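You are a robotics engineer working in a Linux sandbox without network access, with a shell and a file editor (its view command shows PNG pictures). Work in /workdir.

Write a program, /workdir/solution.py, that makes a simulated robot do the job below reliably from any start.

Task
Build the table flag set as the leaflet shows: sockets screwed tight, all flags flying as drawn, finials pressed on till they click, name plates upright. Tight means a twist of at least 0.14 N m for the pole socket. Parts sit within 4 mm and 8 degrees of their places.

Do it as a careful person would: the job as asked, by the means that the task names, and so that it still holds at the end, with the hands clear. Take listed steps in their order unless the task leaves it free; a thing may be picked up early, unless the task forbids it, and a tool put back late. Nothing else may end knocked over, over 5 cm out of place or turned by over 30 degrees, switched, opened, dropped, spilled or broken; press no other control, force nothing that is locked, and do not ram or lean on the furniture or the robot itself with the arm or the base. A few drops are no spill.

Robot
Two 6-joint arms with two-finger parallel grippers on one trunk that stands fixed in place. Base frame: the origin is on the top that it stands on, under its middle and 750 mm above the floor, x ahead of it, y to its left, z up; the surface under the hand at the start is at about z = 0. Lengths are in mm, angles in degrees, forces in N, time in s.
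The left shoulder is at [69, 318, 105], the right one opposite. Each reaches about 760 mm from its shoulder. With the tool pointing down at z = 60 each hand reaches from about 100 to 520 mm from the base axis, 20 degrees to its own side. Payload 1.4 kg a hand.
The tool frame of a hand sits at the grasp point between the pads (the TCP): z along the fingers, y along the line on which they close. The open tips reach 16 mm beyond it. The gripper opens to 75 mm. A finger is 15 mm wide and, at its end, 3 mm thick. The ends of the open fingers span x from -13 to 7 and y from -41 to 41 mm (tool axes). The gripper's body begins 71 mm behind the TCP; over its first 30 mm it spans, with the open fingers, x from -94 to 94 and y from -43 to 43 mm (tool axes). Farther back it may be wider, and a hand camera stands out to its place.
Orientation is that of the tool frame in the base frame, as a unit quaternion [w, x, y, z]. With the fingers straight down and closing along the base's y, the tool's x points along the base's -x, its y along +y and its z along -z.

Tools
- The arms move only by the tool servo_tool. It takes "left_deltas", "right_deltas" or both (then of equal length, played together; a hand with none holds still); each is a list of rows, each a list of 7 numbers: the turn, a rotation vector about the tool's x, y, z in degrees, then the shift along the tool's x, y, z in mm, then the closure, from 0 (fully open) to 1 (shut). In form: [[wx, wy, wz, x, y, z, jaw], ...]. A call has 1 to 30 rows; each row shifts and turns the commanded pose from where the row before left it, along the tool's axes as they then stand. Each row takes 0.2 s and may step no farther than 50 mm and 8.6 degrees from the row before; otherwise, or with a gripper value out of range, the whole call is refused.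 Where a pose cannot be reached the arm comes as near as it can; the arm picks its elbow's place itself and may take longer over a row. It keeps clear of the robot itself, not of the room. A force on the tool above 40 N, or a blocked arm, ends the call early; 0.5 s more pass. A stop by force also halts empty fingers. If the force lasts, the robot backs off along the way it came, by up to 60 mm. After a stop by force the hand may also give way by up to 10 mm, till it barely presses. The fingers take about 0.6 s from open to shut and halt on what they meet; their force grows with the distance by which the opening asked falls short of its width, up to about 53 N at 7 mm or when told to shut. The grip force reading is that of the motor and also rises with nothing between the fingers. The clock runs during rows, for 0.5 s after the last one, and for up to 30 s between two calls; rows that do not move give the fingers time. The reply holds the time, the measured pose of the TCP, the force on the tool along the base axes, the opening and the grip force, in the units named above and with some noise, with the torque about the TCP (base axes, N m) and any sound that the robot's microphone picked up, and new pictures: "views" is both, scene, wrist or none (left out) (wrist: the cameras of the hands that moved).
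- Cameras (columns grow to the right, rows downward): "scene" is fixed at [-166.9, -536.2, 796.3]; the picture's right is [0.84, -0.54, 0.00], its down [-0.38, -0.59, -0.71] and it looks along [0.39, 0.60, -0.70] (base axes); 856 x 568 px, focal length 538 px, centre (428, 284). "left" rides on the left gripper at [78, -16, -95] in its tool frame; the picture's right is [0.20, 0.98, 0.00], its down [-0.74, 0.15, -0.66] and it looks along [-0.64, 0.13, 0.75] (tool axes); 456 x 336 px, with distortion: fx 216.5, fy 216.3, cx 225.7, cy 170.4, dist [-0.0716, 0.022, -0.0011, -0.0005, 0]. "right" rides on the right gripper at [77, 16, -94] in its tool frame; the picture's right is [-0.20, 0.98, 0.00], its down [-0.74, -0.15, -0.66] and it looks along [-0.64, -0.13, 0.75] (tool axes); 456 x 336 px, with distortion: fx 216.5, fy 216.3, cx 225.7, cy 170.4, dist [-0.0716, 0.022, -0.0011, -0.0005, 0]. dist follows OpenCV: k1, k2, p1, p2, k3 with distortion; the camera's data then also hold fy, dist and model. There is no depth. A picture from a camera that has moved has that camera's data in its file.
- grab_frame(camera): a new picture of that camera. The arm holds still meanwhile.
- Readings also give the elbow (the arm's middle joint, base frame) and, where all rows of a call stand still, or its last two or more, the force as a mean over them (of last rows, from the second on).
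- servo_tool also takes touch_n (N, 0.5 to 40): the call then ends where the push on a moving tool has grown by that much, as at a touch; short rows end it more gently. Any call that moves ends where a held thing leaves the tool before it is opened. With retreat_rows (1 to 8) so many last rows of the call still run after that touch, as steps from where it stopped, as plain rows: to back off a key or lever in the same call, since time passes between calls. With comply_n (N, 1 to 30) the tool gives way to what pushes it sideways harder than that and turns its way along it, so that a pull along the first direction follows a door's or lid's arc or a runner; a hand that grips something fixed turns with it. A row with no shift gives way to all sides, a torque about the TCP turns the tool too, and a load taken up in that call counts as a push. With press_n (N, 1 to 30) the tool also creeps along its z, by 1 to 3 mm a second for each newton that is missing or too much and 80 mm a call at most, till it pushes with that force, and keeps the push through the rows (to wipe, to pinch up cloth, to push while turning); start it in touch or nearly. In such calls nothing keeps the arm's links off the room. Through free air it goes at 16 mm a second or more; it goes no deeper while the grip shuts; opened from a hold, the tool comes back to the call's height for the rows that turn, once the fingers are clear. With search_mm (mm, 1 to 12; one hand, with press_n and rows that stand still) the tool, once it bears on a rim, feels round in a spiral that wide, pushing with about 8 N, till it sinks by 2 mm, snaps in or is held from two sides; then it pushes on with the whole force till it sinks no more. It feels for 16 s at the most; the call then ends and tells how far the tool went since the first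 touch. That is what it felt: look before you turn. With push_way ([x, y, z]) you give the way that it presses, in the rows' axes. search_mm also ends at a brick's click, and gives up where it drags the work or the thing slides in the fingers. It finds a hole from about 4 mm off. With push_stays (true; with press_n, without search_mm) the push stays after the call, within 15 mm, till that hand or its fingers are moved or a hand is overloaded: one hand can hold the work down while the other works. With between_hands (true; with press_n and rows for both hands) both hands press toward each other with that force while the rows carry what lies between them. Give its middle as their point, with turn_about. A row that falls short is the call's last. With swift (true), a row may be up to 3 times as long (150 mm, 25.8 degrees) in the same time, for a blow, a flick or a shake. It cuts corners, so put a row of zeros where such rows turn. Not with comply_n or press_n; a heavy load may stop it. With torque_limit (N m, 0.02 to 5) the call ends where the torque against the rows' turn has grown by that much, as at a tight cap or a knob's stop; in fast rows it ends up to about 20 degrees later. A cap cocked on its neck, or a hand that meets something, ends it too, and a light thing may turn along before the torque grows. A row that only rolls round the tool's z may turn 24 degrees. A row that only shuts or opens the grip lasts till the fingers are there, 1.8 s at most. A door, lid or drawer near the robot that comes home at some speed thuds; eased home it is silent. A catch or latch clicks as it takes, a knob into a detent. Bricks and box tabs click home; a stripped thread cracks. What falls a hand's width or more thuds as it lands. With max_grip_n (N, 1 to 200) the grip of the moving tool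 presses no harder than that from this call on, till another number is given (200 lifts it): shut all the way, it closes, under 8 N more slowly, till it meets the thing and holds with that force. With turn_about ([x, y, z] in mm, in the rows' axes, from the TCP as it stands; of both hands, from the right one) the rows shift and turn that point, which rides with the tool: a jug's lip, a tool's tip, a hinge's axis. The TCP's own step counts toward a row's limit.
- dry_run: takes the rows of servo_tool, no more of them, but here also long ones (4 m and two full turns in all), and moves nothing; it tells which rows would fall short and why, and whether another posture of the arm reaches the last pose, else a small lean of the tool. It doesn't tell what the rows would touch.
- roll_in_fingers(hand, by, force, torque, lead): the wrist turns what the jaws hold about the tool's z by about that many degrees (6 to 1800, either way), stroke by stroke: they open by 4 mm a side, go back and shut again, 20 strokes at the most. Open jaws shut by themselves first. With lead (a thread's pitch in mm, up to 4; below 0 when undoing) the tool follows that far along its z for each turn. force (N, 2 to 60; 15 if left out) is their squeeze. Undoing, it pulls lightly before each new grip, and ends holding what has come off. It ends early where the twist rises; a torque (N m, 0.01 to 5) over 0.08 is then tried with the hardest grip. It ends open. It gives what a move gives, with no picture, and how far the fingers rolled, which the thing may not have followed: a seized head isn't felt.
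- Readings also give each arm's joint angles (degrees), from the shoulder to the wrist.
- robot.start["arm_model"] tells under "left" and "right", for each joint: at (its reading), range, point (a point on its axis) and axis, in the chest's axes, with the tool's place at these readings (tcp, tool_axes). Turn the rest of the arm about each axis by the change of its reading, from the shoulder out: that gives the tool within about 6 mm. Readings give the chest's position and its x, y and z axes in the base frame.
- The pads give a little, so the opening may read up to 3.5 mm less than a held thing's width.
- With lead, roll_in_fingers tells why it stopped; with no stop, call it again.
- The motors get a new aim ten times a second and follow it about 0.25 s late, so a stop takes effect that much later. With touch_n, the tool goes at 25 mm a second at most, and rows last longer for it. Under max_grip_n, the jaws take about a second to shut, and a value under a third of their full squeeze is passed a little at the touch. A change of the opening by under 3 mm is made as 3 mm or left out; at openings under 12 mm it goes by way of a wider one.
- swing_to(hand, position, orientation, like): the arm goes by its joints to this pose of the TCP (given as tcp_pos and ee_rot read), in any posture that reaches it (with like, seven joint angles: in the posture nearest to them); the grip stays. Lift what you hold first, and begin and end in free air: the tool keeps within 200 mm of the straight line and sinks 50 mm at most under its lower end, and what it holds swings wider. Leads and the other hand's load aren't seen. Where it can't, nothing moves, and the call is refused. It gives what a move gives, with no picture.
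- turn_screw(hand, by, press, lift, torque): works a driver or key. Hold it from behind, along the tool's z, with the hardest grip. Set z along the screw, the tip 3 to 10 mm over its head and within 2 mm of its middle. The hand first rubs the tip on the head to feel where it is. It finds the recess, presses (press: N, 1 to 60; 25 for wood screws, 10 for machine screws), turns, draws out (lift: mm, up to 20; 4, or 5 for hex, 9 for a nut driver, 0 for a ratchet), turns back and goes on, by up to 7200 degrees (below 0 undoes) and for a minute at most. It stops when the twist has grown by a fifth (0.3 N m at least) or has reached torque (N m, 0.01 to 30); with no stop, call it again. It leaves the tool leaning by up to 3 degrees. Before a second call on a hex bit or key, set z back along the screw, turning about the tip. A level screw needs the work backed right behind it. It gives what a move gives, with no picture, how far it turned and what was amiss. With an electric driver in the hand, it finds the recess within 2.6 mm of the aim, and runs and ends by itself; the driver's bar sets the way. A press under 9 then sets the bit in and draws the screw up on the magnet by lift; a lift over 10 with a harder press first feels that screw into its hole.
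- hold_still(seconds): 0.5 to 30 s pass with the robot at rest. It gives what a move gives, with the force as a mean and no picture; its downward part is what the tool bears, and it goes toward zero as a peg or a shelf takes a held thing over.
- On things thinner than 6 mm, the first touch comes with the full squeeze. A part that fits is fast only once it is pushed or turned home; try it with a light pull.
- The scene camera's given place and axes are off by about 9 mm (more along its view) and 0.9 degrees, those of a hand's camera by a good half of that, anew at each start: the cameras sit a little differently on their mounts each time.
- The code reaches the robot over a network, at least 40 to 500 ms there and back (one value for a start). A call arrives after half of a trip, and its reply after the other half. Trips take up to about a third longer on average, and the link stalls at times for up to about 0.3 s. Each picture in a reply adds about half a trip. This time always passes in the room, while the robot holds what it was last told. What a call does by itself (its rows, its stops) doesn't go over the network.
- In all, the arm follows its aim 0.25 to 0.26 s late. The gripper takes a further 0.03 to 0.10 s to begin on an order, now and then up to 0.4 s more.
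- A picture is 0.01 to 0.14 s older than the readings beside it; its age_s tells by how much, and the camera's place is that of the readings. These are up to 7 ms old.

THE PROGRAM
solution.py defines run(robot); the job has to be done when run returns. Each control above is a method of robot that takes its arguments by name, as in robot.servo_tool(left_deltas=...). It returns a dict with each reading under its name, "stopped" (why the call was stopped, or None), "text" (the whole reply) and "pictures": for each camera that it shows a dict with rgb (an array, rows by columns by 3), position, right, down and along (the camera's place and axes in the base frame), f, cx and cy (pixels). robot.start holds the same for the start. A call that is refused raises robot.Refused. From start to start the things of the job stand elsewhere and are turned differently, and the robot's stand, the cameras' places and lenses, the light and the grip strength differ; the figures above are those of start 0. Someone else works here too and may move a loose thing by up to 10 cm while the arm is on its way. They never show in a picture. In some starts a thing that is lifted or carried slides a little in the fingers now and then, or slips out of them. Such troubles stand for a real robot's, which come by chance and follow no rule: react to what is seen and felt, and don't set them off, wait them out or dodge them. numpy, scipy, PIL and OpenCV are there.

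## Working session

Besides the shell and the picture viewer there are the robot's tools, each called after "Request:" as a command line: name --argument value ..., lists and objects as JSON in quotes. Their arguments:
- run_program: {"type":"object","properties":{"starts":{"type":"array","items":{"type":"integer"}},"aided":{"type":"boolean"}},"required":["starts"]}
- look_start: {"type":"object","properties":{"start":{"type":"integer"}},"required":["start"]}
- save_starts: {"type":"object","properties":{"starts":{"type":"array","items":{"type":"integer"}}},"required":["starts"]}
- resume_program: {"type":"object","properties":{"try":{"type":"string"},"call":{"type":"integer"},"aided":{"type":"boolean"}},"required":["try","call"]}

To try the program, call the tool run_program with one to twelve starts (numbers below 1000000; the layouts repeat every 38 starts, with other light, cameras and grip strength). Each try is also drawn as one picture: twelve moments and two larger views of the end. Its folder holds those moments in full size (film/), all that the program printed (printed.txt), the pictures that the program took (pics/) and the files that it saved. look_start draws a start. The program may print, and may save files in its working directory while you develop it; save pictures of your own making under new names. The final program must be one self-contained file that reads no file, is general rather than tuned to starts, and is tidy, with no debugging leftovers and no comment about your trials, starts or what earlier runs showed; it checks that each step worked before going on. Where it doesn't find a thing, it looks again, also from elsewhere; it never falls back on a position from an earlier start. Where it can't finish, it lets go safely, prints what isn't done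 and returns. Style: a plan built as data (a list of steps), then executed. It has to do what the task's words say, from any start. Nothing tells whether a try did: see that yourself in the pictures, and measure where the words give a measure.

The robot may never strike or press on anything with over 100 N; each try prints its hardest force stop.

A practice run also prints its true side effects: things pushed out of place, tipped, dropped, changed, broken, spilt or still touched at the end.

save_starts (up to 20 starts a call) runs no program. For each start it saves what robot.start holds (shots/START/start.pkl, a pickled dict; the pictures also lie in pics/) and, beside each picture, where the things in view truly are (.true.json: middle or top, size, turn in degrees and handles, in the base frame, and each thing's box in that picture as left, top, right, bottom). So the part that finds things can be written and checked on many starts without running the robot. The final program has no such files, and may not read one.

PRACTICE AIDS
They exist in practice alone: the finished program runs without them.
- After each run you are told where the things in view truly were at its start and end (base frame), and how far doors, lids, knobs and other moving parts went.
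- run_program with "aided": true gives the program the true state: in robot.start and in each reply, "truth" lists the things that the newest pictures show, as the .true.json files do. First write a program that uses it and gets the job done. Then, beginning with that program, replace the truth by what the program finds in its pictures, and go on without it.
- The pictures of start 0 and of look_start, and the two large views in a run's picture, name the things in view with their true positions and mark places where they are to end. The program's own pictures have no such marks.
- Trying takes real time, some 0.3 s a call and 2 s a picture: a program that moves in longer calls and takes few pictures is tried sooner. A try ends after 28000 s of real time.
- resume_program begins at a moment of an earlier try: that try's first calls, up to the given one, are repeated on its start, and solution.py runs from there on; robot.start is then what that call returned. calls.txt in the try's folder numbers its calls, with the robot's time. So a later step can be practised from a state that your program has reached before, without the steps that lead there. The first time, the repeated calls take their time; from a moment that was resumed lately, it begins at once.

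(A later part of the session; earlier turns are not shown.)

```bash
cd /workdir && cat src/f_arm.py && cat t119.py && cat fake.py | head -80
```

```text
# ---------------------------------------------------------------- the arms

STIFFNESS = np.radians([80, 80, 80, 10, 10, 10])  # N m per degree
SHAKE = np.outer((1.5, -1.1, 0.7, -0.3, 0), (0.35, 0.65, -0.45, -0.5, -0.55, 0.45))
ROW_MM, ROW_DEGREES = 48.0, 8.3
SHORTFALL = re.compile(r"\(row (\d+): .*?short by ([\d.]+) mm")


def friction(q):
    """Degrees that each joint trails its aim."""
    return np.array([0.25, 0.27, 0.1, 0.48, 0.48, 0.43]) + (0, 0.09, 0.13, 0.02, 0.03, 0) * np.abs(weight_torques(q)) / STIFFNESS


def eased(count):
    """Shares of a way, from its first step to its end, that begin and end gently."""
    steps = np.minimum(1, np.minimum(np.arange(count) + 0.8, np.arange(count)[::-1] * 0.8 + 0.3) / 2.2)
    return np.cumsum(steps) / steps.sum()


class Arm:
    """One arm. It is told true poses; it turns them into what the motors must read, and leads their friction."""

    def __init__(self, robot, name):
        self.robot, self.name, self.side = robot, name, SIDES[name]
        self.stated_root = shift(60, 300 * self.side)
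        self.build = Build(self.side, np.eye(4))
        self.gains = np.ones(3)
        self.held, self.grips, self.grasp, self.taken = None, None, None, None
        self.riders = {}  # things that are stuck to the held one, with their poses in its frame
        self.opening = OPENING
        self.way, self.bias = np.zeros(6), np.zeros(6)
        self.stale = np.inf  # rows since the commanded pose was set afresh; endless once it is no longer known
        self.shunned, self.heard = [], ""  # postures that the robot wouldn't take; sounds
        self.take_readings(robot.start)
        self.aim, self.arrived = self.read, self.tool

    def take_readings(self, reply):
        self.reply = reply
        angles, mirror = reply[f"{self.name}_joint angles"], -self.side
        read = np.array([mirror * angles[0], angles[1], angles[3], angles[4], mirror * (angles[5] - 90), mirror * angles[6]])
        frames = links(self.stated_root, read)
        rates = np.radians(1000 * np.array([joint_torques(frames, frames[6, :3, 3], way) for way in np.eye(3)]))
        miss = reply[f"{self.name}_tcp_pos"] - frames[6, :3, 3]
        self.read = read + rates.T @ np.linalg.solve(rates @ rates.T + 12 * np.eye(3), miss)
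        self.heard += reply.get("heard") or ""
        for thing, at in self.load().items():
            thing.pose = self.tool @ at
        self.width, self.force = reply[f"{self.name}_gripper_width"], np.array(reply[f"{self.name}_wrist_force"])

    @property
    def joints(self):
        return self.build.true_joints(self.read, self.way)

    @property
    def tool(self):
        return self.frames(self.joints)[6]

    def frames(self, q):
        return links(self.build.root, q, self.build.tool)

    def solve(self, tool):
        return solve_joints(self.build.root, tool, self.build.tool)

    def leeway(self, q):
        """Degrees left to the nearest joint limit; far below 0 where there is no posture."""
        read = q - self.build.zero
        return np.nan_to_num(np.minimum(read - JOINT_LOW, JOINT_HIGH - read).min(-1), nan=-99)

    def steps(self, aims):
        """The tool's steps from each of these joint aims to the next, as shift and turn."""
        tools = links(self.stated_root, np.clip(aims, JOINT_LOW + 0.3, JOINT_HIGH - 0.3))[:, 6]
        return untwist(inverse(tools[:-1]) @ tools[1:])

    def rows(self, steps):
        jaw = float(np.clip(1 - self.opening / OPENING, 0, 1))
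        return {f"{self.name}_deltas": [[*map(float, step[3:]), *map(float, step[:3]), jaw] for step in steps]}

    def first_short(self, aims):
        """The number of the first of these aims that the robot says it would fall short of, or None."""
        asked = np.unique(np.linspace(0, len(aims) - 1, 30).round().astype(int))
        short = SHORTFALL.search(self.robot.dry_run(**self.rows(self.steps([self.aim, *aims[asked]])))["text"])
        return asked[int(short[1]) - 1] if short else None

    def drive(self, aims, **options):
        """Sends the joints through these aims, and tells why they were stopped, if they were."""
        steps = []
        for aim in np.clip(aims, JOINT_LOW + 0.3, JOINT_HIGH - 0.3):
            splits = (self.steps(np.linspace(self.aim, aim, count)) for count in itertools.count(2))
            steps += list(next(split for split in splits if length(split[:, :3]).max() < ROW_MM and length(split[:, 3:]).max() < ROW_DEGREES))
            self.aim = aim
        for first in range(0, len(steps), 30):
            self.take_readings(self.robot.servo_tool(**self.rows(steps[first:first + 30]), **options))
            short = SHORTFALL.search(self.reply["text"])
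            stop = self.reply["stopped"] or short and float(short[2]) >= 3 and "the pose is out of its reach"
            self.stale += np.inf if stop or short else len(steps[first:first + 30])
            if stop:
                self.aim = self.read
                self.shunned += [self.joints] * bool(short)
                return stop
        return None

    def servo(self, aims, **options):
        stop = self.drive(aims, **options)
        if stop:
            raise Trouble(f"the {self.name} arm was stopped: {stop}")

    def renew_aim(self, after=0):
        """Sets the commanded pose afresh if it has drifted for so many rows, or is not known. Only for use in free air."""
        if self.stale < after:
            return
        aim = np.clip(self.read, JOINT_LOW + 1, JOINT_HIGH - 1)
        tool, mirror = links(self.stated_root, aim)[6], -self.side
        like = [mirror * aim[0], aim[1], 0, aim[2], aim[3], mirror * aim[4] + 90, mirror * aim[5]]
        reply = self.robot.swing_to(hand=self.name, position=tool[:3, 3].tolist(), like=[float(a) for a in like],
                                    orientation=np.roll(Rotation.from_matrix(tool[:3, :3]).as_quat(), 1).tolist())
        self.aim, self.stale, self.bias = aim, 0, np.zeros(6)
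        self.take_readings(reply)

    def aims_for(self, path):
        """Aims that take the joints through true angles in spite of their friction, and the way that each then went last."""
        last, way, aims = self.joints, self.way, []
        lead = np.clip(self.aim - self.read, -friction(last) - 0.4, friction(last) + 0.4)
        for q, usual in zip(path, friction(path)):
            most = np.maximum(usual, np.abs(lead) - 0.03 * np.abs(q - last))
            lead = np.clip(lead + 2 * (q - last), np.where(lead < 0, -most, -usual), np.where(lead > 0, most, usual))
            way, last = np.clip(way + (q - last) / 0.15, -1, 1), q
            aims.append(self.build.read_joints(q, way) + lead)
        return np.array(aims), way

    def follow(self, path, **options):
        """Moves through true joint angles, a row for each."""
        aims, self.way = self.aims_for(np.array(path))
        self.servo(aims, **options)

    def travel(self, stops):
        """Moves in straight lines of the joints through the given postures, and tells whether it got there.

        Of a way that the robot wouldn't follow, no more is tried than the very beginning; an arm that is held up goes back."""
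        path, last = [], self.joints
        for stop in stops:
            tools = self.frames(np.linspace(last, stop, 8))[:, 6]
            steps = untwist(inverse(tools[:-1]) @ tools[1:])
            rows = max(7 * length(steps[:, :3]).max() / 44, 7 * length(steps[:, 3:]).max() / 7.6, np.abs(stop - last).max() / 7)
            path += list(last + (stop - last) * eased(int(rows) + 4)[:, None])
            last = stop
        aims, way = self.aims_for(np.array(path))
        short = self.first_short(aims)
        if short is not None:
            if short < 3:
                self.drive(aims[:5])
            else:
                self.shunned.append(path[short])
            return False
        self.way = way
        self.servo(aims)
        self.bias, self.arrived = np.zeros(6), self.tool
        if np.abs(self.aim - self.read).max() < 3:
            return True
        print("    held up", self.name, self.aim - self.read, self.force, self.stale)
        if self.stale < np.inf:
            self.shunned.append(self.joints)
            self.servo(aims[::-1])
        if np.abs(self.aim - self.read).max() >= 3:
            self.aim, self.stale = self.read, np.inf
        return False

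    def postures(self, tools):
        path = self.solve(tools)
        if self.leeway(path).min() < -1.5:
            raise Trouble(f"the {self.name} arm can't reach that far")
        return path

    def glide(self, goal, step=10.0, **options):
        """Moves the tool in a straight line, by at most step mm a row."""
        way = offset(goal, self.tool)
        count = int(max(length(way[:3]), 2.5 * length(way[3:])) / step + 2.5)
        self.follow(self.postures(nudge(self.tool, way * eased(count)[:, None])), **options)

    def settle(self, posture):
        """Shakes the joints loose from their friction round a posture."""
        self.servo(self.build.read_joints(posture, 0) + SHAKE)
        self.way = np.zeros(6)

    def line_up(self, goal, way, within, tries=3, point=(0, 0, 0)):
        """Comes up to a pose along a way, after shaking the joints loose, till a point of the tool is near enough to its line.

        Tells how near that is."""
        path = self.postures(pose(position=np.outer(np.linspace(-9, 0, 5), way)) @ goal)
        going = np.clip((path[-1] - path[0]) / 0.7, -1, 1)
        wanted = self.build.read_joints(path, going)
        for gain in (0.7, 0.5, 0.4, 0.4)[:tries]:
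            self.servo(np.concatenate([wanted[0] + SHAKE, wanted[1:] + friction(path[-1]) * going]) + self.bias)
            self.way, self.bias = going, np.clip(self.bias + gain * (wanted[-1] - self.read), -2, 2)
            miss = carry(self.tool, [point])[0] - carry(goal, [point])[0]
            miss = length(miss - 0.6 * (miss @ way) * way)
            if miss < within:
                break
        print("      line up", gain, miss, self.bias, self.stale)
        return miss

    def push_offset(self, q, force, way=-UP):
        """What to add to the joint aims for the fingertips to push with a force, straight down or another way."""
        frames = self.frames(q)
        return joint_torques(frames, carry(frames[..., 6, :, :], [(0, 0, 9)])[..., 0, :], force * way) / STIFFNESS

    def set_opening(self, opening, **options):
        self.opening = opening
        self.servo([self.aim] * 2, **options)

    def look(self):
        """A new picture from this hand, at rest."""
        self.servo([self.aim], views="wrist")
        pictures = self.reply.get("pictures") or {}
        if self.name not in pictures:
            pictures = self.robot.grab_frame(camera=self.name)["pictures"]
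        view = View(pictures[self.name])
        view.side, view.read, view.way, view.width = self.side, self.read, self.way, self.width
        return self.place_view(view)

    def place_view(self, view):
        tool = self.frames(self.build.true_joints(view.read, view.way))[6]
        view.place(tool, tool @ self.build.camera, self.gains)
        return view

    def body(self, q):
        """The balls of the arm's links, without the gripper."""
        frames = self.frames(q)
        return np.concatenate([moved_balls(frames[..., k, :, :], balls) for k, balls in enumerate(LINK_BALLS)], -2)

    def load(self):
        """The things that the hand carries, with their poses in tool axes."""
        things = {self.held: np.eye(4), **self.riders} if self.held else {}
        return {thing: inverse(self.grasp) @ at for thing, at in things.items()}

    def hand(self, width, skip=()):
        """The balls of the gripper and of what it carries, in tool axes."""
        load = [moved_balls(at, thing.kind.balls) for thing, at in self.load().items() if thing not in skip]
        return np.concatenate([gripper_balls(self.side, width), *load])
from fake import *
import io,contextlib,sys,traceback
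def go(run,ck,f,*a,show=('move','flag yaw','lettering','TROU','slip')):
    cell,R=start(run,ck); o=io.StringIO(); t=time.time()
    with contextlib.redirect_stdout(o):
        try: f(cell,*a)
        except Trouble as e: print('TROUBLE',e)
        except Exception: print('TROUBLE',traceback.format_exc().replace('\n',' | '))
    print(run,ck,f'{time.time()-t:.0f}s'); [print('  ',' '.join(l.split())[:400 if 'TROU' in l else 150]) for l in o.getvalue().split('\n') if any(s in l for s in show)]
    return cell,R
if __name__=='__main__':
    go('043_start68',811,hang_flag,2); go('040_start69',744,hang_flag,1)
    go('043_start90',983,stand_plate,1,show=('move','letter','TROU','plate scores','pick miss'))
    cell,R=start('043_start88',[int(f[-8:-4]) for f in sorted(__import__('glob').glob('runs/043_start88/ck_*'))if int(f[-8:-4])>=265][0])
    arm=cell.arms[1]; sp=cell.space(arm,beside=cell.arms[0].joints); a=arm.joints; t=time.time(); cell.slip_away(arm,sp); print(a,arm.joints,sp.clearance([a,arm.joints]),time.time()-t)
# a kinematic stand-in for the robot (no contacts), to try code paths offline from a checkpoint
import build; build.build((),'S.py')
from off import *
import S,copy
RGB={'mahogany':(95,50,40),'brass':(170,125,35),'steel':(135,135,138),'wood':(185,155,105),'pale':(200,200,195),'sleeve':(200,200,195),'red':(170,25,25),'blue':(25,45,130),'black':(20,20,20),'grey':(105,110,115),'grip':(45,45,45),None:(150,130,100)}
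class Fake:
    class Refused(Exception): pass
    def __init__(s,cell):
        s.cell=cell; s.n=0; s.clock=0; s.rng=np.random.default_rng(0); s.shots=[]; s.slide=None
        s.world=[Thing(t.kind,t.pose.copy()) for t in cell.things[3:] if t is not UNSEEN and t.kind.name!='leaflet']
        s.cmd={a.name:links(a.stated_root,a.aim)[6] for a in cell.arms}; s.q={a.name:a.read.copy() for a in cell.arms}; s.way={a.name:a.way.copy() for a in cell.arms}
        s.w={a.name:a.width for a in cell.arms}; s.held={a.name:None for a in cell.arms}; s.err={a.name:np.eye(4) for a in cell.arms}; s.faces={}
        cell.robot=s
        for a in cell.arms:
            a.robot=s
            if a.held: t=min(s.world,key=lambda t:np.abs(t.pose-a.held.pose).sum()); s.held[a.name]=(t,inverse(s.tool(a))@t.pose)
    def tool(s,a): return s.err[a.name]@a.frames(a.build.true_joints(s.q[a.name],s.way[a.name]))[6]
    def reply(s,**k):
        r=dict(clock=s.clock,stopped=None,text='',heard='snap',**k); s.n+=1
        for a in s.cell.arms:
            q,m,n=s.q[a.name],-a.side,a.name
            r.update({n+'_joint angles':[m*q[0],q[1],0,q[2],q[3],m*q[4]+90,m*q[5]],n+'_tcp_pos':links(a.stated_root,q)[6,:3,3],n+'_gripper_width':s.w[n],n+'_wrist_force':[0,0,0],n+'_wrist_torque':[0,0,0],n+'_grasp_force':0})
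        return r
    def move(s,a):
        n=a.name; aim=solve_joints(a.stated_root,s.cmd[n]); assert np.isfinite(aim).all(); f=friction(aim); new=np.clip(s.q[n],aim-f,aim+f)
        s.way[n]=np.clip(s.way[n]+(new-s.q[n])/.15,-1,1); s.q[n]=new
        if s.held[n]: s.held[n][0].pose=s.tool(a)@s.held[n][1]
    def dry_run(s,**k): return dict(text='')
    def swing_to(s,hand,position,orientation,like):
        a=next(a for a in s.cell.arms if a.name==hand); s.cmd[hand]=pose(Rotation.from_quat(np.roll(orientation,-1)).as_matrix(),position); s.move(a); s.clock+=1.5; return s.reply()
    def servo_tool(s,views=None,**k):
        a=next(a for a in s.cell.arms if a.name+'_deltas' in k); n=a.name; rows=k[n+'_deltas']; s.clock+=.2*len(rows)+.9
        for row in rows:
            s.cmd[n]=twist(untwist(s.cmd[n]@twist(row[3:6]+row[:3]))); s.move(a); w=75*(1-row[6])
            if w==0 and not s.held[n] and s.w[n]>1:
                pad=carry(s.tool(a),[(-2,0,8)]); t=min((t for t in s.world if t.kind in PARTS),key=lambda t:t.distance(pad)[0])
                if t.distance(pad)[0]<3:
                    at=inverse(s.tool(a))@t.pose
                    if s.slide is not None: at=shift(-2,0,7)@twist(s.slide)@shift(2,0,-7)@at
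                    s.held[n]=(t,at); s.w[n]=a.grips.width if 0 else {POLE:7.1,SOCKET:17,FINIAL:14.5}.get(t.kind,3.5 if t.kind in PLATES else 14)
            if w>0: s.held[n]=None
            if not s.held[n]: s.w[n]=w
        return s.reply(pictures={n:s.picture(a)} if views else {})
    def picture(s,a):
        cam=inverse(s.tool(a)@a.build.camera); im=np.full((336*2,456*2,3),160,np.uint8); items=[p for t in s.world for p in t.pieces()]
        for b in s.cell.arms: items+=gripper_pieces(s.tool(b),s.w[b.name])
        def order(p): mid=carry(p[1],[p[0].middle])[0]; return -length(carry(cam,[mid])[0])-1000*(p[0].radius>95 and p[0].high[2]<25)
        for solid,T in sorted(items,key=order):
            if solid is PALM: continue
            if id(solid) not in s.faces: h=ConvexHull(solid.corners); s.faces[id(solid)]=(h.simplices,h.equations[:,:3])
            tri,nor=s.faces[id(solid)]; c=carry(cam@T,solid.corners); nc=nor@(cam@T)[:3,:3].T; nw=nor@T[:3,:3].T
            for t,n1,n2 in zip(tri,nc,nw):
                p=c[t]
                if n1@p[0]<0 and p[:,2].max()>21:
                    if p[:,2].min()<20: p=clip_near(p)
                    u=(p[:,:2]/p[:,2:]*216.5+(225.7,170.4))*2+.5
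                    cv2.fillConvexPoly(im,cv2.convexHull(np.round(u*8).astype(np.int32)),[float(x*(.85+.25*n2@(.5,.4,.75))) for x in RGB[solid.colour]],cv2.LINE_8,3)
        im=cv2.GaussianBlur(cv2.resize(im,(456,336),interpolation=cv2.INTER_AREA),(0,0),.7)/a.gains+s.rng.normal(0,2.5,(336,456,3))
        s.shots.append(np.clip(im,0,255).astype(np.uint8)); return dict(rgb=s.shots[-1],f=216.5,cx=225.7,cy=170.4)
def start(run,ck):
    cell=load(run,ck); return cell,Fake(cell)
```

```bash
cd /workdir && cat src/m_fitting.py && ls runs/044_start96 | head -50 && ls runs/044_start69 | grep ck_ | tr '\n' ' '
```

```text
# ---------------------------------------------------------------- bringing a part into its seat

HOVER = 3.0


def seat(cell, place, height):
    return cell.base.pose @ shift(*place, height)


def sight_base(cell, views, point):
    """Sets the base, with all that is on it, to where the views show it near a point."""
    seen = sight_stand(cell, cell.base, views, point)
    if seen.support < 0.45:
        cell.lost.add(cell.base)
        raise Trouble("the base has moved")
    if seen.support > 0:
        move_along(cell, cell.base, seen.pose)


def by_base(cell, view, point):
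    """The view, moved so that it shows the base where that is taken to be."""
    seen = sight_stand(cell, cell.base, [view], point)
    return view.moved(cell.base.pose @ inverse(seen.pose), 0.4) if seen.support > 0.45 else view


def check_seat(cell, kind, k, view=None):
    """Makes sure from two sides that a part is in its seat. One that is found elsewhere counts as loose again."""
    part = cell.mounted[kind, k]
    in_base = inverse(cell.base.pose) @ part.pose

    def misplaced(seen):
        rises = carry(seen, kind.corners)[:, Z] - carry(cell.base.pose @ in_base, kind.corners)[:, Z]
        print("    in seat?", kind.name, rises.max(), (inverse(cell.base.pose @ in_base) @ seen)[:3, 3])
        return np.abs(rises).max() > 4.5 or length((inverse(cell.base.pose @ in_base) @ seen)[:2, 3]) > 5

    if view:
        sight_base(cell, [view], part.pose[:3, 3])
        point = part.pose[:3, 3] + 35 * UP
        views = [view, by_base(cell, cell.look_at(point, 180, skip=[part], square_to=point - view.camera[:3, 3], elevation=40), part.pose[:3, 3])]
        seen = fit_thing(kind, part.pose, views, cell.others(part), (1.5, 1.5, 2, 3, 3, 3), (5, 3, 2))
        print(f"    seat support {seen.support:.2f}")
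        if seen.support > 0.65 and not misplaced(seen.pose):
            return
    views, found = locate(cell, part), part.pose
    if length(found[:3, 3] - (cell.base.pose @ in_base)[:3, 3]) < 30:
        sight_base(cell, views, found[:3, 3])
    part.pose = found if misplaced(found) else cell.base.pose @ in_base
    if misplaced(found):
        del cell.mounted[kind, k]
        raise Trouble(f"the {kind.name} is not in its seat")


def sight_top(top, views, part):
    """Sets the top of a pole to where the views show it under a held part; tells whether they fix its place."""
    start = best_shift(top.kind.drawn, top.pose, [view.without([part]) for view in views], 12)
    fit = fit_outline(top.kind.drawn, start, views, (2, 2, 2, 1, 1, 0.1), part.pieces(), (3, 2, 2))
    print(f"    top seen {fit.support:.2f} n {fit.count}", fit.pose[:3, 3] - top.pose[:3, 3], fit.spread[:3], "from foot", fit.pose[:3, 3] - part.pose[:3, 3])
    if fit.support > 0.5:
        top.pose, top.support = pose(top.pose[:3, :3], fit.pose[:3, 3]), fit.support
    return fit.support > 0.5 and fit.spread[:2].max() < 0.7


def likeliest_spot(misses, capture, sight_line):
    """Where a hole most likely is, from its supposed place, after the part has met its rim at these spots.

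    The flatter the camera's line of sight, the less it tells about the distance."""
    steps = np.arange(-8, 8.1, 0.25)
    spots, along = np.dstack(np.meshgrid(steps, steps)), unit(sight_line[:2])
    stretch = np.clip(1.3 * length(sight_line[:2]) / abs(sight_line[Z]), 1, 2.5)
    belief = (1 + (length(spots - (spots @ along)[..., None] * along * (1 - 1 / stretch)) / 2) ** 2) ** -2.5
    for miss in misses:
        belief *= 1 - 0.92 * np.exp(-length((spots - miss) / capture) ** 4)
    return spots.reshape(-1, 2)[cv2.GaussianBlur(belief, (0, 0), sigmaX=2 * capture[0], sigmaY=2 * capture[1]).argmax()]


class Insertion:
    """Feels the held part into a hole or onto a pin of the target, whose rim lies that high above the move's goal.

    capture is how far off the part may be along the target's x and y, and probe how far below the rim it is sent."""

    def __init__(self, cell, move, target, rim, capture, probe):
        self.cell, self.arm, self.part, self.target, self.capture, self.probe = cell, move.arm, move.arm.held, target, np.array(capture), probe
        self.at_rim, self.aside = inverse(target.pose) @ move.goal @ shift(z=rim), np.zeros(2)

    def tool(self, height):
        return self.target.pose @ shift(*self.aside, height) @ self.at_rim @ self.arm.grasp

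    def place(self, T=None):
        """Where the part, or another pose, is from the part's place on the rim."""
        return (inverse(self.target.pose) @ (self.part.pose if T is None else T))[:3, 3] - self.at_rim[:3, 3]

    def line_up(self, height, tries):
        return self.arm.line_up(self.tool(height), -UP, 0.45 * self.capture.min(), tries, inverse(self.arm.grasp)[:3, 3])

    def sight_base(self, views):
        sight_base(self.cell, views, (self.target.pose @ self.at_rim)[:3, 3])

    def arrive(self):
        self.cell.go(self.arm, self.arm.postures(self.tool(HOVER + 14)))
        if self.target is self.cell.base:
            self.sight_base([check_grip(self.arm)])

    def take_sight(self, helped):
        """Looks where the target lies under the part, and gives the line of sight.

        If help is asked for, or the hand's own camera looks too flatly, the other hand looks on from the side."""
        cell, arm, target, on_base = self.cell, self.arm, self.target, self.target is self.cell.base
        self.line_up(HOVER + 4 * (not on_base), 1)
        views = [check_grip(arm)]
        sight_line = self.place(views[0].camera)
        for _ in range(2):
            views += side_views(cell, arm, views) if helped or not on_base or unit(sight_line)[Z] < 0.5 else []
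            if len(views) > 1:
                fit_grasp(arm, views)
                arm.taken = arm.grasp
            if on_base:
                self.sight_base(views)
            if on_base or sight_top(target, views, self.part):
                break
        if not on_base and not target.support > 0.5:
            cell.lost.add(min(cell.all(POLE), key=lambda pole: pole.distance(target.pose[None, :3, 3])))
            raise Trouble("the top of the pole is not to be seen")
        return UP if len(views) > 1 else sight_line

    def peck(self):
        """Lowers the part, shaking it a little if it stands on the rim, and tells whether it went in."""
        arm, probe, above = self.arm, self.probe, self.place()
        arm.glide(shift(z=-above[Z] - probe) @ arm.tool, 3)
        first = self.place()
        if self.place()[Z] > -0.55 * probe:
            arm.servo(arm.aim + SHAKE)
        if -0.15 * probe > self.place()[Z] > -0.55 * probe:
            push(arm, 4)
        print("    peck", self.aside, "above", above, "reached", first, self.place(), arm.force)
        return self.place()[Z] < -0.55 * probe and length(self.place()[:2] / (self.capture + 6)) < 1

    def run(self):
        arm = self.arm
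        self.part.failed += (self.tool(0),)
        self.arrive()
        felt = -np.inf  # how high the part has stood on the rim
        for series in range(4):
            self.aside, misses = np.zeros(2), []
            arm.renew_aim(120)
            sight_line = self.take_sight(series > 0)
            if self.target is not self.cell.base:
                self.target.pose = shift(z=np.clip(felt - 0.5 - (self.target.pose @ self.at_rim)[Z, 3], 0, 4)) @ self.target.pose
            for _ in range(2 + series if self.target is self.cell.base else 1 + series // 2):
                self.aside = likeliest_spot(misses, self.capture, sight_line)
                if self.line_up(HOVER, 4) > 3:
                    arm.stale = np.inf
                else:
                    misses.append(self.place()[:2])
                    if self.peck():
                        return
                    felt = self.part.pose[Z, 3]
                arm.glide(shift(z=HOVER + 9 - self.place()[Z]) @ arm.tool, 5)
                if arm.stale == np.inf:
                    break
        raise Trouble(f"the {self.part.kind.name} doesn't find its seat")


def push(arm, force, at=None, way=-UP, **options):
    """Bears down or another way with a force, where the tool is or at another pose, shaking the joints so that all of it comes through."""
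    posture = arm.joints if at is None else arm.postures(at)
    aim = (arm.read if at is None else arm.build.read_joints(posture, 0)) + arm.push_offset(posture, force, way)
    aims = np.concatenate([np.linspace(arm.aim, aim, int(np.abs(aim - arm.aim).max() / 2) + 4)[1:], aim + 0.6 * SHAKE])
    if force and arm.first_short(aims) is not None or arm.drive(aims, **options):
        arm.shunned.append(posture)
        raise Trouble(f"the {arm.name} arm can't bear down in that posture")


def lower(arm, rest, rim, drop, **options):
    """Slides the held part from a rim that high straight down to the height of a pose, or so near it that it may drop the rest."""
    top, height = arm.tool, rest[2, 3]
    for _ in range(8):
        left = arm.held.pose[2, 3] - height
        goal = shift(z=arm.tool[2, 3] - top[2, 3] - min(left + 2, 22)) @ top
        arm.glide(goal, 4, **options)
        if arm.tool[2, 3] - goal[2, 3] > 5 and arm.held.pose[2, 3] - height < rim - 14:
            arm.servo(arm.aim + SHAKE)
        print("    lower", arm.held.pose[2, 3] - height, offset(arm.tool, top), arm.force, arm.reply[arm.name + "_grasp_force"], arm.width)
        if length(offset(arm.tool, top)[:2]) > 3.9:
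            raise Trouble(f"the {arm.held.kind.name} goes down beside its seat")
        if left < 20 or arm.tool[2, 3] - goal[2, 3] > 8:
            break
    if arm.held.pose[2, 3] - height > drop:
        raise Trouble(f"the {arm.held.kind.name} sticks on its way down")
calls.txt
ck_0063.pkl
ck_0069.pkl
ck_0192.pkl
ck_0302.pkl
ck_0408.pkl
ck_0450.pkl
ck_0493.pkl
ck_0537.pkl
ck_0596.pkl
ck_0633.pkl
ck_0685.pkl
ck_0718.pkl
ck_0754.pkl
ck_0783.pkl
ck_0821.pkl
ck_0934.pkl
ck_0975.pkl
film
film.png
log.pkl
out.txt
pics
printed.txt
solution.py
views
ck_0063.pkl ck_0080.pkl ck_0210.pkl ck_0329.pkl ck_0474.pkl ck_0518.pkl ck_0564.pkl ck_0606.pkl ck_0646.pkl ck_0721.pkl ck_0772.pkl ck_0844.pkl ck_0881.pkl ck_0917.pkl ck_1007.pkl ck_1073.pkl ck_1112.pkl ck_1132.pkl ck_1145.pkl ck_1174.pkl ck_1189.pkl ck_1235.pkl 
```

```bash
cd /workdir && grep -v "line up" runs/044_start74/out.txt | cut -c1-220 | tail -70
```

```text
## look round 0
arms calibrated on 466 points, 0.33 pixels off
== ck 63 clock 134 cpu 14 next 0 find the parts
## find the parts 0
== ck 121 clock 402 cpu 110 next 0 pull apart any flags that are stuck together
## pull apart any flags that are stuck together 0
    Chinese flag scores 0.67 0.81 (known 0.67 0.81), 0.5 mm from where it was, lean 89
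    German flag scores 0.74 0.89 (known 0.74 0.89), 0.9 mm from where it was, lean 91
    office flag scores 0.84 0.78 (known 0.69 0.78), 0.8 mm from where it was, lean 88
EXP areas [('Chinese flag', 'German flag', np.int64(272)), ('German flag', 'office flag', np.int64(448))] call 135
EXP pry -3.752439377505029 right 33 41 [np.float64(0.9551181035863685), np.float64(0.9723992807528976)] 0.0
EXP down [-0.76  0.44  0.06  0.16  0.13  0.11] [2.6 1.5 5.4]
EXP open 35 width 33.0 grip 0.0 [-1.77  1.14  0.41  0.42  0.45  0.21] [-1.1  0.5  5.2] None 
EXP open 38 width 34.3 grip 0.1 [-1.84  1.13  0.32  0.42  0.48  0.32] [0.4 1.5 6.3] None 
EXP open 41 width 37.2 grip 0.2 [-2.01  0.98  0.26  0.4   0.48  0.3 ] [1.1 0.8 6.4] None 
EXP open 75 width 43.1 grip 0.0 [ 0.13 -1.11  0.52 -0.14 -0.01  0.5 ] [0.5 0.3 5. ] None 
EXP open 75 width 45.5 grip 0.1 [ 0.48 -1.35  0.56 -0.22 -0.04  0.82] [ 1.7 -0.2  5.6] None 
EXP open 75 width 48.2 grip 0.0 [ 0.65 -1.48  0.69 -0.23 -0.05  0.79] [1.2 0.3 5.7] None 
EXP open 75 width 51.0 grip 0.1 [ 0.77 -1.33  0.69 -0.21 -0.1   0.81] [ 1.4 -0.4  6. ] None 
EXP open 75 width 53.7 grip 0.0 [ 0.94 -1.48  0.77 -0.22 -0.13  0.89] [1.9 0.5 5.7] None 
EXP shaken width 56.1 [ 1.72 -0.71  0.88 -0.35  0.08  1.19] [ 5.5 -0.8  7.3]
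EXP shaken width 58.5 [ 2.32 -1.96  1.36 -0.58 -0.32  1.52] [-0.3 -1.4  5.9]
EXP shaken width 60.7 [ 3.13 -2.7   1.61 -0.86 -0.38  1.84] [ 1.2 -2.   6.7]
    held up right [-0.03  1.6  -0.22 -3.02  2.4   2.08] [-6.2 -3.6  4.2] 22
    Chinese flag scores 0.46 0.39 (known 0.03 0.10), 55.2 mm from where it was, lean 10
    Chinese flag scores 0.30 0.49 (known 0.03 0.11), 57.2 mm from where it was, lean 92
    Chinese flag scores 0.44 0.44 (known 0.04 0.17), 67.0 mm from where it was, lean 4
    flag board seen 0.42 0.45 [-0.9   0.4   0.43] [-0.41  0.03  0.09]
the Chinese flag is not where it was
    flag board scores 0.72 0.73 (known 0.72 0.73), 1.8 mm from where it was, lean 0
    Chinese flag scores 0.67 0.76 (known 0.03 0.11), 59.4 mm from where it was, lean 88
    Chinese flag scores 0.69 0.75 (known 0.03 0.10), 59.0 mm from where it was, lean 88
    German flag scores 0.31 0.21 (known 0.02 0.05), 136.0 mm from where it was, lean 7
    German flag scores 0.03 0.11 (known 0.02 0.05), 50.6 mm from where it was, lean 7
    flag board seen 0.80 0.84 [ 0.92 -0.04  0.19] [ 0.1  -0.26  0.13]
the German flag is not where it was
    German flag scores 0.18 0.37 (known 0.05 0.25), 7.5 mm from where it was, lean 10
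    flag board seen 0.00 nan [-0.08 -0.    0.41] [ 0.  -0.2 -0. ]
the German flag is not where it was
    flag board scores 0.78 0.78 (known 0.78 0.78), 0.7 mm from where it was, lean 1
    German flag scores 0.07 0.48 (known 0.07 0.48), 5.9 mm from where it was, lean 7
the German flag is not where it was
TROUBLE at call 241 []
pull apart any flags that are stuck together: the German flag doesn't show clearly
== ck 241 clock 769 cpu 153 next 0 pull apart any flags that are stuck together
## pull apart any flags that are stuck together 1
    Chinese flag scores 0.72 0.77 (known 0.72 0.77), 1.3 mm from where it was, lean 91
    office flag scores 0.02 0.04 (known 0.02 0.04), 1.0 mm from where it was, lean 87
    flag board seen 0.77 0.80 [ 0.9  -0.15  0.98] [ 0.11 -0.42  0.27]
the office flag is not where it was
    office flag scores 0.57 0.56 (known 0.04 0.15), 43.7 mm from where it was, lean 88
    office flag scores 0.47 0.51 (known 0.04 0.16), 43.5 mm from where it was, lean 88
    office flag scores 0.40 0.48 (known 0.04 0.18), 43.4 mm from where it was, lean 89
    flag board seen 0.50 0.73 [0.2  0.08 1.42] [ 0.25 -0.36  0.06]
EXP areas [] call 265
EXP no pry
## end
the flag set is built
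end clock 848.8 cpu 165 calls 267
```

```bash
cd /workdir && cat > t127.py <<'EOF'
from t119 import *
go('044_start96',821,stand_plate,2,show=('move','letter','TROU','plate scores','pick miss','slid','pushed to'))
EOF
grep -n "== ck" runs/044_start96/out.txt | tail -8; timeout 500 python t127.py
```

```text
302:== ck 633 clock 1669 cpu 143 next 0 fly the China flag
331:== ck 685 clock 1803 cpu 150 next 0 press on the China finial
351:== ck 718 clock 1885 cpu 156 next 0 press on the office finial
370:== ck 754 clock 1972 cpu 159 next 0 press on the Germany finial
389:== ck 783 clock 2041 cpu 162 next 0 stand the China plate in its slot
418:== ck 821 clock 2135 cpu 166 next 0 stand the Germany plate in its slot
487:== ck 934 clock 2400 cpu 174 next 0 stand the Germany plate in its slot
523:== ck 975 clock 2495 cpu 177 next 0 check that all flags still fly as drawn
044_start96 821 0s
   TROUBLE Traceback (most recent call last): | File "/workdir/t119.py", line 6, in go | try: f(cell,*a) | ~^^^^^^^^^ | File "/workdir/S.py", line 3401, in stand_plate | if (PLATES[k], k) in cell.mounted: | ~~~~~~^^^ | IndexError: tuple index out of range |
```

```bash
cd /workdir && cat t122.py | head -40; cat src/h_parts.py; ls runs/044_start74 runs/044_start60 runs/044_start56 | tr '\n' ' '
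```

```text
import off,glob,sys
from vv import *
np.set_printoptions(precision=1,suppress=True,linewidth=170)
COL={'Chinese flag':(0,0,255),'office flag':(255,0,0),'German flag':(0,140,180)}
def plan_view(cell,extra=(),s=2.2,n=440):
    fl=cell.all(*FLAGS); mid=np.mean([f.middle() for f in fl if lean(f.pose)>45],0); im=np.full((n,n,3),255,np.uint8)
    def px(p): return np.int32(np.column_stack([n/2-(p[:,1]-mid[1])*s,n/2-(p[:,0]-mid[0])*s]))
    for t in cell.things:
        if t.kind in (FLAG_BOARD,LEADS,*PLATES,*FLAGS):
            for so in t.kind.solids: cv2.polylines(im,[cv2.convexHull(px(carry(t.pose,so.corners)))],True,COL.get(t.kind.name,(120,120,120)),1)
    for pts,c in extra: cv2.polylines(im,[cv2.convexHull(px(pts))],True,c,2)
    return im
if __name__=='__main__':
  ims=[]
  for run,ck in (('041_start56',63),('042_start60',67),('042_start74',116)):
    cell=off.load(run,ck); fl=cell.all(*FLAGS); print(run,ck)
    spots=np.column_stack(grid(np.linspace(7,91,85),[0],np.linspace(2,58,57)))
    for a in fl:
        for b in fl:
            if a is not b:
                T=inverse(b.pose)@a.pose; g=FLAGS[0].solids[0].distance(carry(T,spots)); m=g<0
                if g.min()<-1: print('     cloth of',a.kind.name,'in sleeve of',b.kind.name,'depth',g.min().round(1),'cloth x',spots[m,0].min(),spots[m,0].max(),'z',spots[m,2].min(),spots[m,2].max(),'| sleeve z',carry(T,spots[m])[:,2].min().round(),carry(T,spots[m])[:,2].max().round())
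    ims.append(plan_view(cell))
  cv2.imwrite('v/a.png',mont(ims,3))


# ---------------------------------------------------------------- the set's parts
# A part's frame sits at the middle of its foot, z up. The base's x runs to the right as the leaflet shows it.

BASE_TOP, STUD_TOP, SLOT_TOP, BOARD_TOP, HOLDER_TOP = 22.0, 33.0, 30.0, 8.0, 34.0
STUDS = ((-135, 18), (-30, 18), (75, 18))
SLOTS = ((-95, -30), (110, -30))
HOLDERS = ((-60, 70), (0, 70), (60, 70))
RACKS = ((0, -90), (0, -55))
PLINTH = Solid([(x * (164.7 - short), y * (44.4 - narrow), z) for x in (1, -1) for y in (1, -1) for z, short, narrow in
                ((0, 0.6, 0.6), (0.6, 0, 0.6), (0.6, 0.6, 0), (19.2, 0, 1.8), (19.2, 1.8, 0), (21, 1.8, 1.8))], "mahogany")
BASE = Kind("base", [PLINTH] + [lathe([(21, 2.6), (33.5, 2.6)], "steel", at) for at in STUDS]
            + [box((x - 48.6, x + 48.6), (y - 6.7, y + 6.7), *layer) for x, y in SLOTS for layer in (((21, 29.6),), ((29.65, 29.7), "brass"))],
            ("mahogany", "brass"), rims=[box((x - 46.1, x + 46.1), (y - 3.5, y + 3.5), (29.75, 29.8), "rim") for x, y in SLOTS])
SLAB = box((-99.4, 99.4), (-109.6, 109.6), (0, BOARD_TOP), "wood")
BOARD = Kind("board", [SLAB], ("wood",))
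POLE_BOARD = Kind("pole board", [SLAB] + [lathe([(BOARD_TOP, 10), (HOLDER_TOP, 10)], None, at) for at in HOLDERS], ("wood",))
FLAG_BOARD = Kind("flag board", [SLAB] + [lathe([(BOARD_TOP, 4), (33, 4)], None, (x, 83)) for x in (-60, 0, 60)]
                  + [box((x - 50, x + 50), (y - 7, y + 7), (BOARD_TOP, 18)) for x, y in RACKS], ("wood",))
SOCKET = Kind("socket", [lathe([(0, 13.5), (14, 13.5)], "brass"), lathe([(14, 8.65), (38, 8.65)], "brass")],
              ("brass",), ((0, 0), (0, 101), (0, 180)), [rim(38.05, 8.6), rim(38.15, 4.2), rim(-0.05, 13.4), rim(-0.15, 3), rim(14.05, 13.4)])
FINIAL = Kind("finial", [lathe([(0, 7.15), (9, 7.2), (12, 7.75), (15, 7.6), (18, 6.2), (27.5, 0.3)], "brass")],
              ("brass",), ((0, 0), (0, 86), (0, 106)), [rim(-0.05, 7.1), rim(-0.15, 4.3)])
POLE = Kind("pole", [lathe([(0, 3.85), (157, 3.85), (158, 3.1)], "steel"), lathe([(78.6, 6.4), (82.8, 6.4)], "steel")], (), ((0, 0), (0, 90)))
END_FOR_END = shift(z=POLE.size[Z] + 1) @ turn(X, 180)
POLE_END = lathe([(-13, 3.85), (-1, 3.85), (0, 3.1)], "steel")
BARE_TOP = Kind("pole top", [POLE_END, lathe([(-50, 3.85), (-13, 3.85)], "steel"), lathe([(-158, 3.85), (-50, 3.85)])], rims=[rim(0.05, 3.2)])
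CLAD_TOP = Kind("pole top", [POLE_END, lathe([(-38, 7.3), (-15, 7.3)], "sleeve"), lathe([(-75, 7.3), (-38, 7.3)])], rims=[rim(0.05, 3.2)])


def flag(name, bands, emblem=None):
    """A flag from its bands as (bottom, top, colour) and its emblem as (x, z, half width, half height, colour)."""
    solids = [lathe([(0, 7.3), (60, 7.3)], "pale")] + [box((7, 90.8), (-0.6, 0.6), band[:2], band[2]) for band in bands]
    if emblem:
        x, z, wide, high, colour = emblem
        solids.append(Solid([(x + wide * np.cos(a), y, z + high * np.sin(a)) for a in np.radians(range(0, 360, 30)) for y in (-0.7, 0.7)], colour))
    return Kind(name, solids, tuple(dict.fromkeys(solid.colour for solid in solids[1:] + solids[:1])), ((0, 0), (90, 0), (-90, 0)), [rim(-0.05, 7.2)])


FLAGS = (flag("Chinese flag", [(2, 58, "red")], (21, 44.5, 5, 5, "brass")),
         flag("office flag", [(10.5, 58, "blue"), (6.5, 10.5, "brass"), (2, 6.5, "blue")], (48.5, 36, 17, 14, "pale")),
         flag("German flag", [(20.7, 39.3, "red"), (2, 20.7, "brass"), (39.3, 58, "black")]))
PLATES = (Kind("China plate", [box((-44.7, 44.7), (-1.9, 1.9), (0, 34.2), "brass")], ("brass",), ((0, 0), (90, 0))),
          Kind("Germany plate", [box((-44.7, 44.7), (-1.9, 1.9), (0, 34.2), "steel")], (), ((0, 0), (90, 0))))
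PARTS = (SOCKET, POLE, FINIAL, *FLAGS, *PLATES)

HEAP = Solid([(15 + long * np.cos(a), wide * np.sin(a), z) for z, long, wide in ((45, 135, 100), (95, 120, 90), (150, 60, 50))
              for a in np.radians(range(0, 360, 30))])
TRAY = Kind("laundry tray", [box((-145.5, 145.5), (-109.5, 109.5), (0, 61), "grey"), HEAP])
LEADS = Kind("tray of leads", [box((-107, 107), (-258, 258), (0, 10.5), "black")], ("black",))
LEAFLET = Kind("leaflet", [box((-230, 230), (0, 325), (-25, 3))])
runs/044_start56: calls.txt ck_0063.pkl film film.png log.pkl out.txt pics printed.txt solution.py views  runs/044_start60: calls.txt ck_0063.pkl ck_0069.pkl ck_0238.pkl film film.png log.pkl out.txt pics printed.txt solution.py views  runs/044_start74: calls.txt ck_0063.pkl ck_0121.pkl ck_0241.pkl film film.png log.pkl out.txt pics printed.txt solution.py views 
```

```bash
cd /workdir && sed -i "s/stand_plate,2,/stand_plate,1,/" t127.py && timeout 500 python t127.py; python t122.py
```

```text
044_start96 821 14s
   TROUBLE the German flag doesn't stay where it is pushed
041_start56 63
     cloth of German flag in sleeve of office flag depth -6.6 cloth x 65.0 91.0 z 4.0 18.0 | sleeve z 34.0 60.0
042_start60 67
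     cloth of Chinese flag in sleeve of German flag depth -7.2 cloth x 50.0 91.0 z 20.0 49.0 | sleeve z 15.0 60.0
042_start74 116
     cloth of Chinese flag in sleeve of German flag depth -7.1 cloth x 50.0 71.0 z 2.0 22.0 | sleeve z 38.0 60.0
     cloth of German flag in sleeve of office flag depth -6.7 cloth x 68.0 83.0 z 2.0 13.0 | sleeve z 0.0 11.0
     cloth of office flag in sleeve of German flag depth -6.6 cloth x 67.0 84.0 z 2.0 24.0 | sleeve z 0.0 22.0
```

View /workdir/v/a.png

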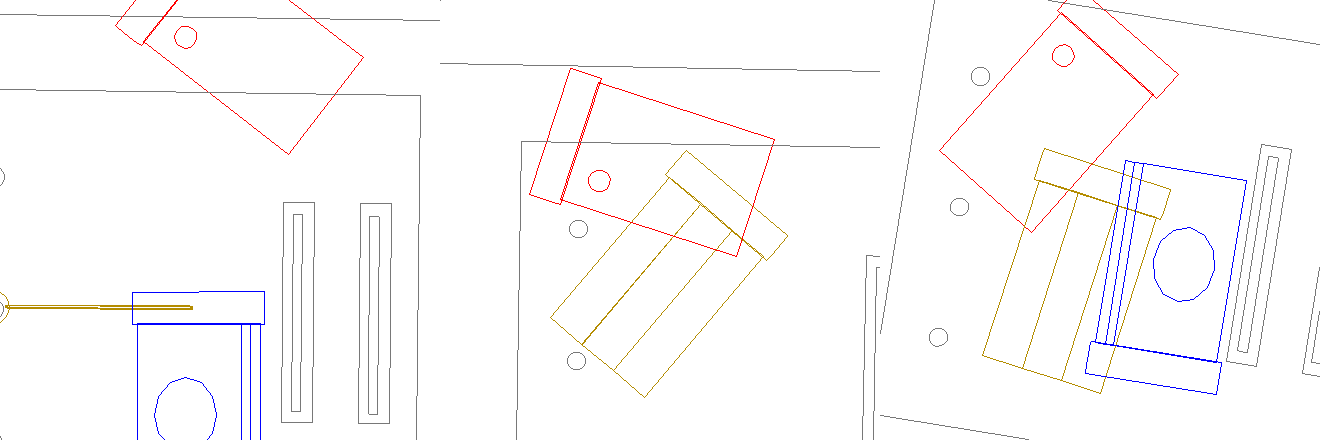

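```bash
cd /workdir && sed -n 418,530p runs/044_start96/out.txt | grep -v "line up" | cut -c1-190
```

```text
== ck 821 clock 2135 cpu 166 next 0 stand the Germany plate in its slot
## stand the Germany plate in its slot 0
    flag seen 0.82 0.95 [-0.15  0.73 -1.52 -0.53  3.14 -1.97]
    push right -1.983956407418844 30.0 25
    pushed [-0.48  1.8  -0.27  0.11 -0.26  0.17]
    flag seen 0.68 0.83 [-0.09  0.17 -1.35 -1.81  3.44 44.54]
    Germany plate scores 0.98 0.98 (known 0.98 0.98), 2.3 mm from where it was, lean 1
    move: right cost 7.0 w 3.8 grasp at [-3.66  0.   32.48] tilt 10 goal [190.  -40.    0.5] lean 0
    confirmed 0.85 0.98 [ 0.16  0.21 -1.08  0.28  0.22 -0.11]
    flag board seen 0.93 0.94 [-0.75  0.57  0.25] [ 0.04 -0.22 -0.13]
    pick miss [ 0.16  0.06 -0.52  0.03  0.08  0.07]
    in hand: width 3.1 support 0.94 n 35 [ 0.76  0.23 -0.03  0.53  0.27 -0.08] [0.47 0.26 0.89 0.29 0.91 0.3 ]
    flag board seen 0.94 0.96 [-0.7   0.06  0.43] [ 0.01 -0.24 -0.19]
    move: right cost 6.2 w 3.8 grasp at [-4.51 -0.17 31.29] tilt 10 goal [190.  -40.    0.5] lean 0
    in hand: width 3.1 support 0.96 n 34 [ 0.85 -0.12  0.31 -1.05 -1.26  0.29] [0.48 0.26 0.89 0.28 0.86 0.31]
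    set down miss [-0.25 -1.17  0.23 -0.34  0.11 -0.14]
    Germany plate scores 0.78 0.78 (known 0.78 0.78), 4.0 mm from where it was, lean 1
    move: left cost 3.0 w 3.8 grasp at [-4.91  0.   31.73] tilt 20 goal [240.89 133.52  22.5 ] lean 4
    confirmed 0.69 0.69 [ 0.09 -0.38 -0.43 -0.27 -0.32  0.23]
    pick miss [ 0.54  0.84 -0.21  0.28  0.18  0.17]
    in hand: width 3.1 support 0.95 n 36 [ 1.01  0.64  2.13  0.25  0.84 -0.17] [0.79 0.25 0.87 0.28 1.24 0.36]
    move: left cost 2.5 w 3.8 grasp at [-6.57 -0.64 27.41] tilt 21 goal [240.89 133.52  22.5 ] lean 4
    in hand: width 3.1 support 0.87 n 37 [-1.25 -0.02 -0.59 -0.27  1.35  0.2 ] [0.7  0.24 0.87 0.31 1.23 0.32]
    base seen 0.43 0.85 [-0.4   0.35  0.58] [0.12 0.08 0.02]
    in hand: width 3.1 support 0.97 n 35 [ 1.56 -0.11  0.61 -0.02 -2.19 -0.63] [0.72 0.25 0.85 0.3  1.15 0.33]
    base seen 0.41 0.78 [-0.68 -0.72 -0.19] [-0.06 -0.01 -0.13]
    peck [0. 0.] above [-0.   -0.03  2.95] reached [ 1.67 -0.39 -6.81] [ 1.67 -0.39 -6.81] [-0.1  0.7  2.1]
    slid 6 -1.8722608242063856 [-43.13  -0.34   5.57]
    pushed to (1.5, 4, 7.0) [2.9  0.3  3.98] [ 4.07  6.85 -0.9 ] 3.5
    pushed to (2.5, 4, 4) [3.55 0.33 1.14] [ 2.63  4.61 -0.49] 3.5
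    pushed to (3, 4, 1) [3.24 0.36 0.24] [ 0.99  2.01 -0.34] 3.5
    pushed to (4, 3, -1, 2) [3.42 0.21 0.25] [-0.04  0.29 -1.19] 3.5
    pushed to (4, 2, -1, -2) [2.96 1.34 0.42] [-0.34  0.19  1.08] 3.5
    pushed to (7, 0, 0) [3.2  1.55 0.24] [-0.37  0.22  0.21] 3.5
    base seen 0.37 0.82 [ 3.85 -1.68 -0.26] [0.07 0.04 0.08]
    base seen 0.08 0.60 [-2.67 -2.65 -0.17] [-0.11  0.08  0.1 ]
    lettering 8.0 7.550000000000001 2.1565996136327947 aside -8.156174154031198 way [-0.38  0.68  0.63] False
    base seen 0.43 0.82 [ 0.15  0.15 -0.13] [-0.04  0.18  0.02]
    pick miss [-0.11  0.62 -0.33  0.   -0.09  0.18]
    slid 9 2.827266381754818 [47.83 -0.67 -0.1 ]
    pushed to (1.5, 4, 7.0) [ 2.54 -0.94 -0.38] [-4.14 -6.77  0.51] 3.4
    pushed to (2.5, 4, 4) [ 3.02 -1.05  0.04] [-2.54 -4.33  0.24] 3.4
    pushed to (3, 4, 1) [ 3.45 -1.17  2.72] [-0.71 -1.74  0.18] 3.4
    pushed to (4, 3, -1, 2) [3.56 0.43 4.75] [-0.27  0.65 -1.12] 3.4
    pushed to (4, 2, -1, -2) [ 3.36 -1.3   4.91] [0.81 0.38 1.04] 3.4
    pushed to (7, 0, 0) [ 3.22 -0.19  4.4 ] [ 0.12  0.35 -0.03] 3.4
    slid 12 2.7475456959252043 [47.75  0.02 -0.21]
    pushed to (1.5, 4, 7.0) [ 2.51  0.25 -0.42] [-4.29 -6.7   0.45] 3.4
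    pushed to (2.5, 4, 4) [ 2.9  -0.02 -0.17] [-2.79 -4.41  0.38] 3.4
    pushed to (3, 4, 1) [ 3.19 -0.05  2.7 ] [-0.99 -1.6   0.1 ] 3.4
    pushed to (4, 3, -1, 2) [3.62 1.28 4.8 ] [-0.53  0.77 -1.16] 3.5
    pushed to (4, 2, -1, -2) [3.32 0.29 5.26] [0.6  0.74 0.97] 3.4
    pushed to (7, 0, 0) [2.96 0.67 4.5 ] [-0.07  0.45 -0.08] 3.4
    slid 12 2.686514658052957 [47.69  0.19 -0.11]
    pushed to (1.5, 4, 7.0) [ 2.5   0.23 -0.37] [-4.44 -6.73  0.32] 3.4
    pushed to (2.5, 4, 4) [ 3.02  0.54 -0.04] [-2.85 -4.33  0.14] 3.4
    pushed to (3, 4, 1) [ 3.22 -0.32  2.78] [-0.99 -1.57  0.23] 3.4
    pushed to (4, 3, -1, 2) [3.44 0.83 4.94] [-0.53  0.94 -1.04] 3.5
    pushed to (4, 2, -1, -2) [ 3.3  -0.42  5.13] [0.5  0.78 0.98] 3.4
    pushed to (7, 0, 0) [2.91 0.38 4.45] [-0.19  0.43 -0.01] 3.4
TROUBLE at call 932 []
stand the Germany plate in its slot: the Germany plate doesn't go down into its slot
    in hand: width 3.4 support 0.83 n 35 [-0.28  0.19 -0.52  0.91 -0.5  -1.41] [0.83 0.26 0.81 0.33 1.25 0.4 ]
== ck 934 clock 2400 cpu 174 next 0 stand the Germany plate in its slot
## stand the Germany plate in its slot 1
    move: left cost 4.9 w 3.8 grasp at [-9.82 -0.09 22.89] tilt 25 goal [243.74 131.66  22.5 ] lean 4
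    in hand: width 3.4 support 0.89 n 35 [-0.84  0.03 -0.25 -0.51 -0.71  0.38] [0.83 0.25 0.81 0.32 1.21 0.4 ]
    base seen 0.42 0.89 [0.82 0.01 0.31] [-0.02 -0.11  0.08]
    in hand: width 3.4 support 0.93 n 35 [-0.14  0.04 -0.03 -0.2  -0.43  0.02] [0.9  0.26 0.82 0.32 1.2  0.43]
no camera gets to see the place
    base seen 0.40 0.85 [-0.11 -0.47  0.17] [ 0.   -0.05 -0.1 ]
    peck [0. 0.] above [ 0.34 -0.03  1.87] reached [ 0.34  0.09 -6.02] [ 0.34  0.09 -6.02] [ 0.2 -0.6  2. ]
    slid 6 -1.3810674682680428 [-43.62  -1.01   5.28]
    pushed to (1.5, 4, 7.0) [1.82 0.43 1.8 ] [ 3.94  6.68 -0.79] 3.4
    pushed to (2.5, 4, 4) [ 1.52  0.61 -0.04] [ 2.4   4.52 -0.21] 3.4
    pushed to (3, 4, 1) [0.94 0.12 1.57] [0.9  2.15 0.07] 3.4
    pushed to (4, 3, -1, 2) [1.21 0.35 3.16] [-0.29  0.18 -0.56] 3.5
    pushed to (4, 2, -1, -2) [0.86 0.91 3.42] [-0.5   0.11  1.41] 3.4
    pushed to (7, 0, 0) [0.9  0.66 3.19] [-0.49  0.17  0.34] 3.4
    slid 9 2.7146569805893748 [-47.71  -1.69   5.83]
    pushed to (1.5, 4, 7.0) [-2.16 -1.14  4.77] [ 4.27  6.68 -0.37] 3.5
    pushed to (2.5, 4, 4) [-1.07 -0.7   1.61] [ 2.74  4.7  -0.53] 3.5
    pushed to (3, 4, 1) [-1.52  0.46  1.79] [ 0.87  2.02 -0.21] 3.5
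    pushed to (4, 3, -1, 2) [-1.68  0.29  3.11] [-0.3   0.2  -0.79] 3.5
    pushed to (4, 2, -1, -2) [-2.    0.87  3.14] [-0.39  0.28  1.18] 3.5
    pushed to (7, 0, 0) [-1.92  0.76  2.84] [-0.41  0.33  0.43] 3.5
    base seen 0.40 0.92 [-0.78  0.17 -0.32] [ 0.03 -0.02 -0.06]
    base seen 0.62 0.93 [-1.35 -0.09  0.35] [-0.14  0.11  0.05]
    lettering 8.0 5.300000000000001 0.8241208364103174 aside -2.3471304797179164 way [0.11 0.4  0.91] False
    base seen 0.10 0.93 [-1.14  0.69 -0.14] [-0.08 -0.03 -0.  ]
    lettering 1.0 7.800000000000001 0.2656632642352214 aside 3.5006686393175284 way [-0.2  -0.4   0.89] False
    base seen 0.05 0.28 [ 2.34  8.07 -0.82] [-0.08  0.01  0.06]
    lettering 7.0 5.550000000000001 0.9262370332048103 aside 10.09090909090909 way [ 0.35 -0.92  0.18] True
    Germany plate scores 0.82 0.82 (known 0.82 0.82), 3.1 mm from where it was, lean 5
    base seen 0.22 0.67 [-1.51  0.16  0.92] [-0.13  0.12  0.03]
    in seat? Germany plate -2.390633403680731 [-0.8   3.27 -3.02]
    in seat? Germany plate -2.390633403680731 [-0.8   3.27 -3.02]
== ck 975 clock 2495 cpu 177 next 0 check that all flags still fly as drawn
## check that all flags still fly as drawn 0
    flag seen 0.73 0.74 [ 1.76 -0.38 -2.58 -0.65  3.89 43.3 ]
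    push right 43.3404927948105 20.0 22
    pushed [ 0.7  -1.79  0.08  0.11 -0.07 -0.19]
    flag seen 0.08 0.58 [ 1.76  0.6  -1.36 -0.04  3.24 -0.32]
    flag seen 0.51 0.68 [ 2.2   0.24 -2.58 -0.18  3.47 -0.53]
    flag seen 0.75 0.77 [ 2.37 -1.55 -2.67  0.6   3.75 -0.14]
```

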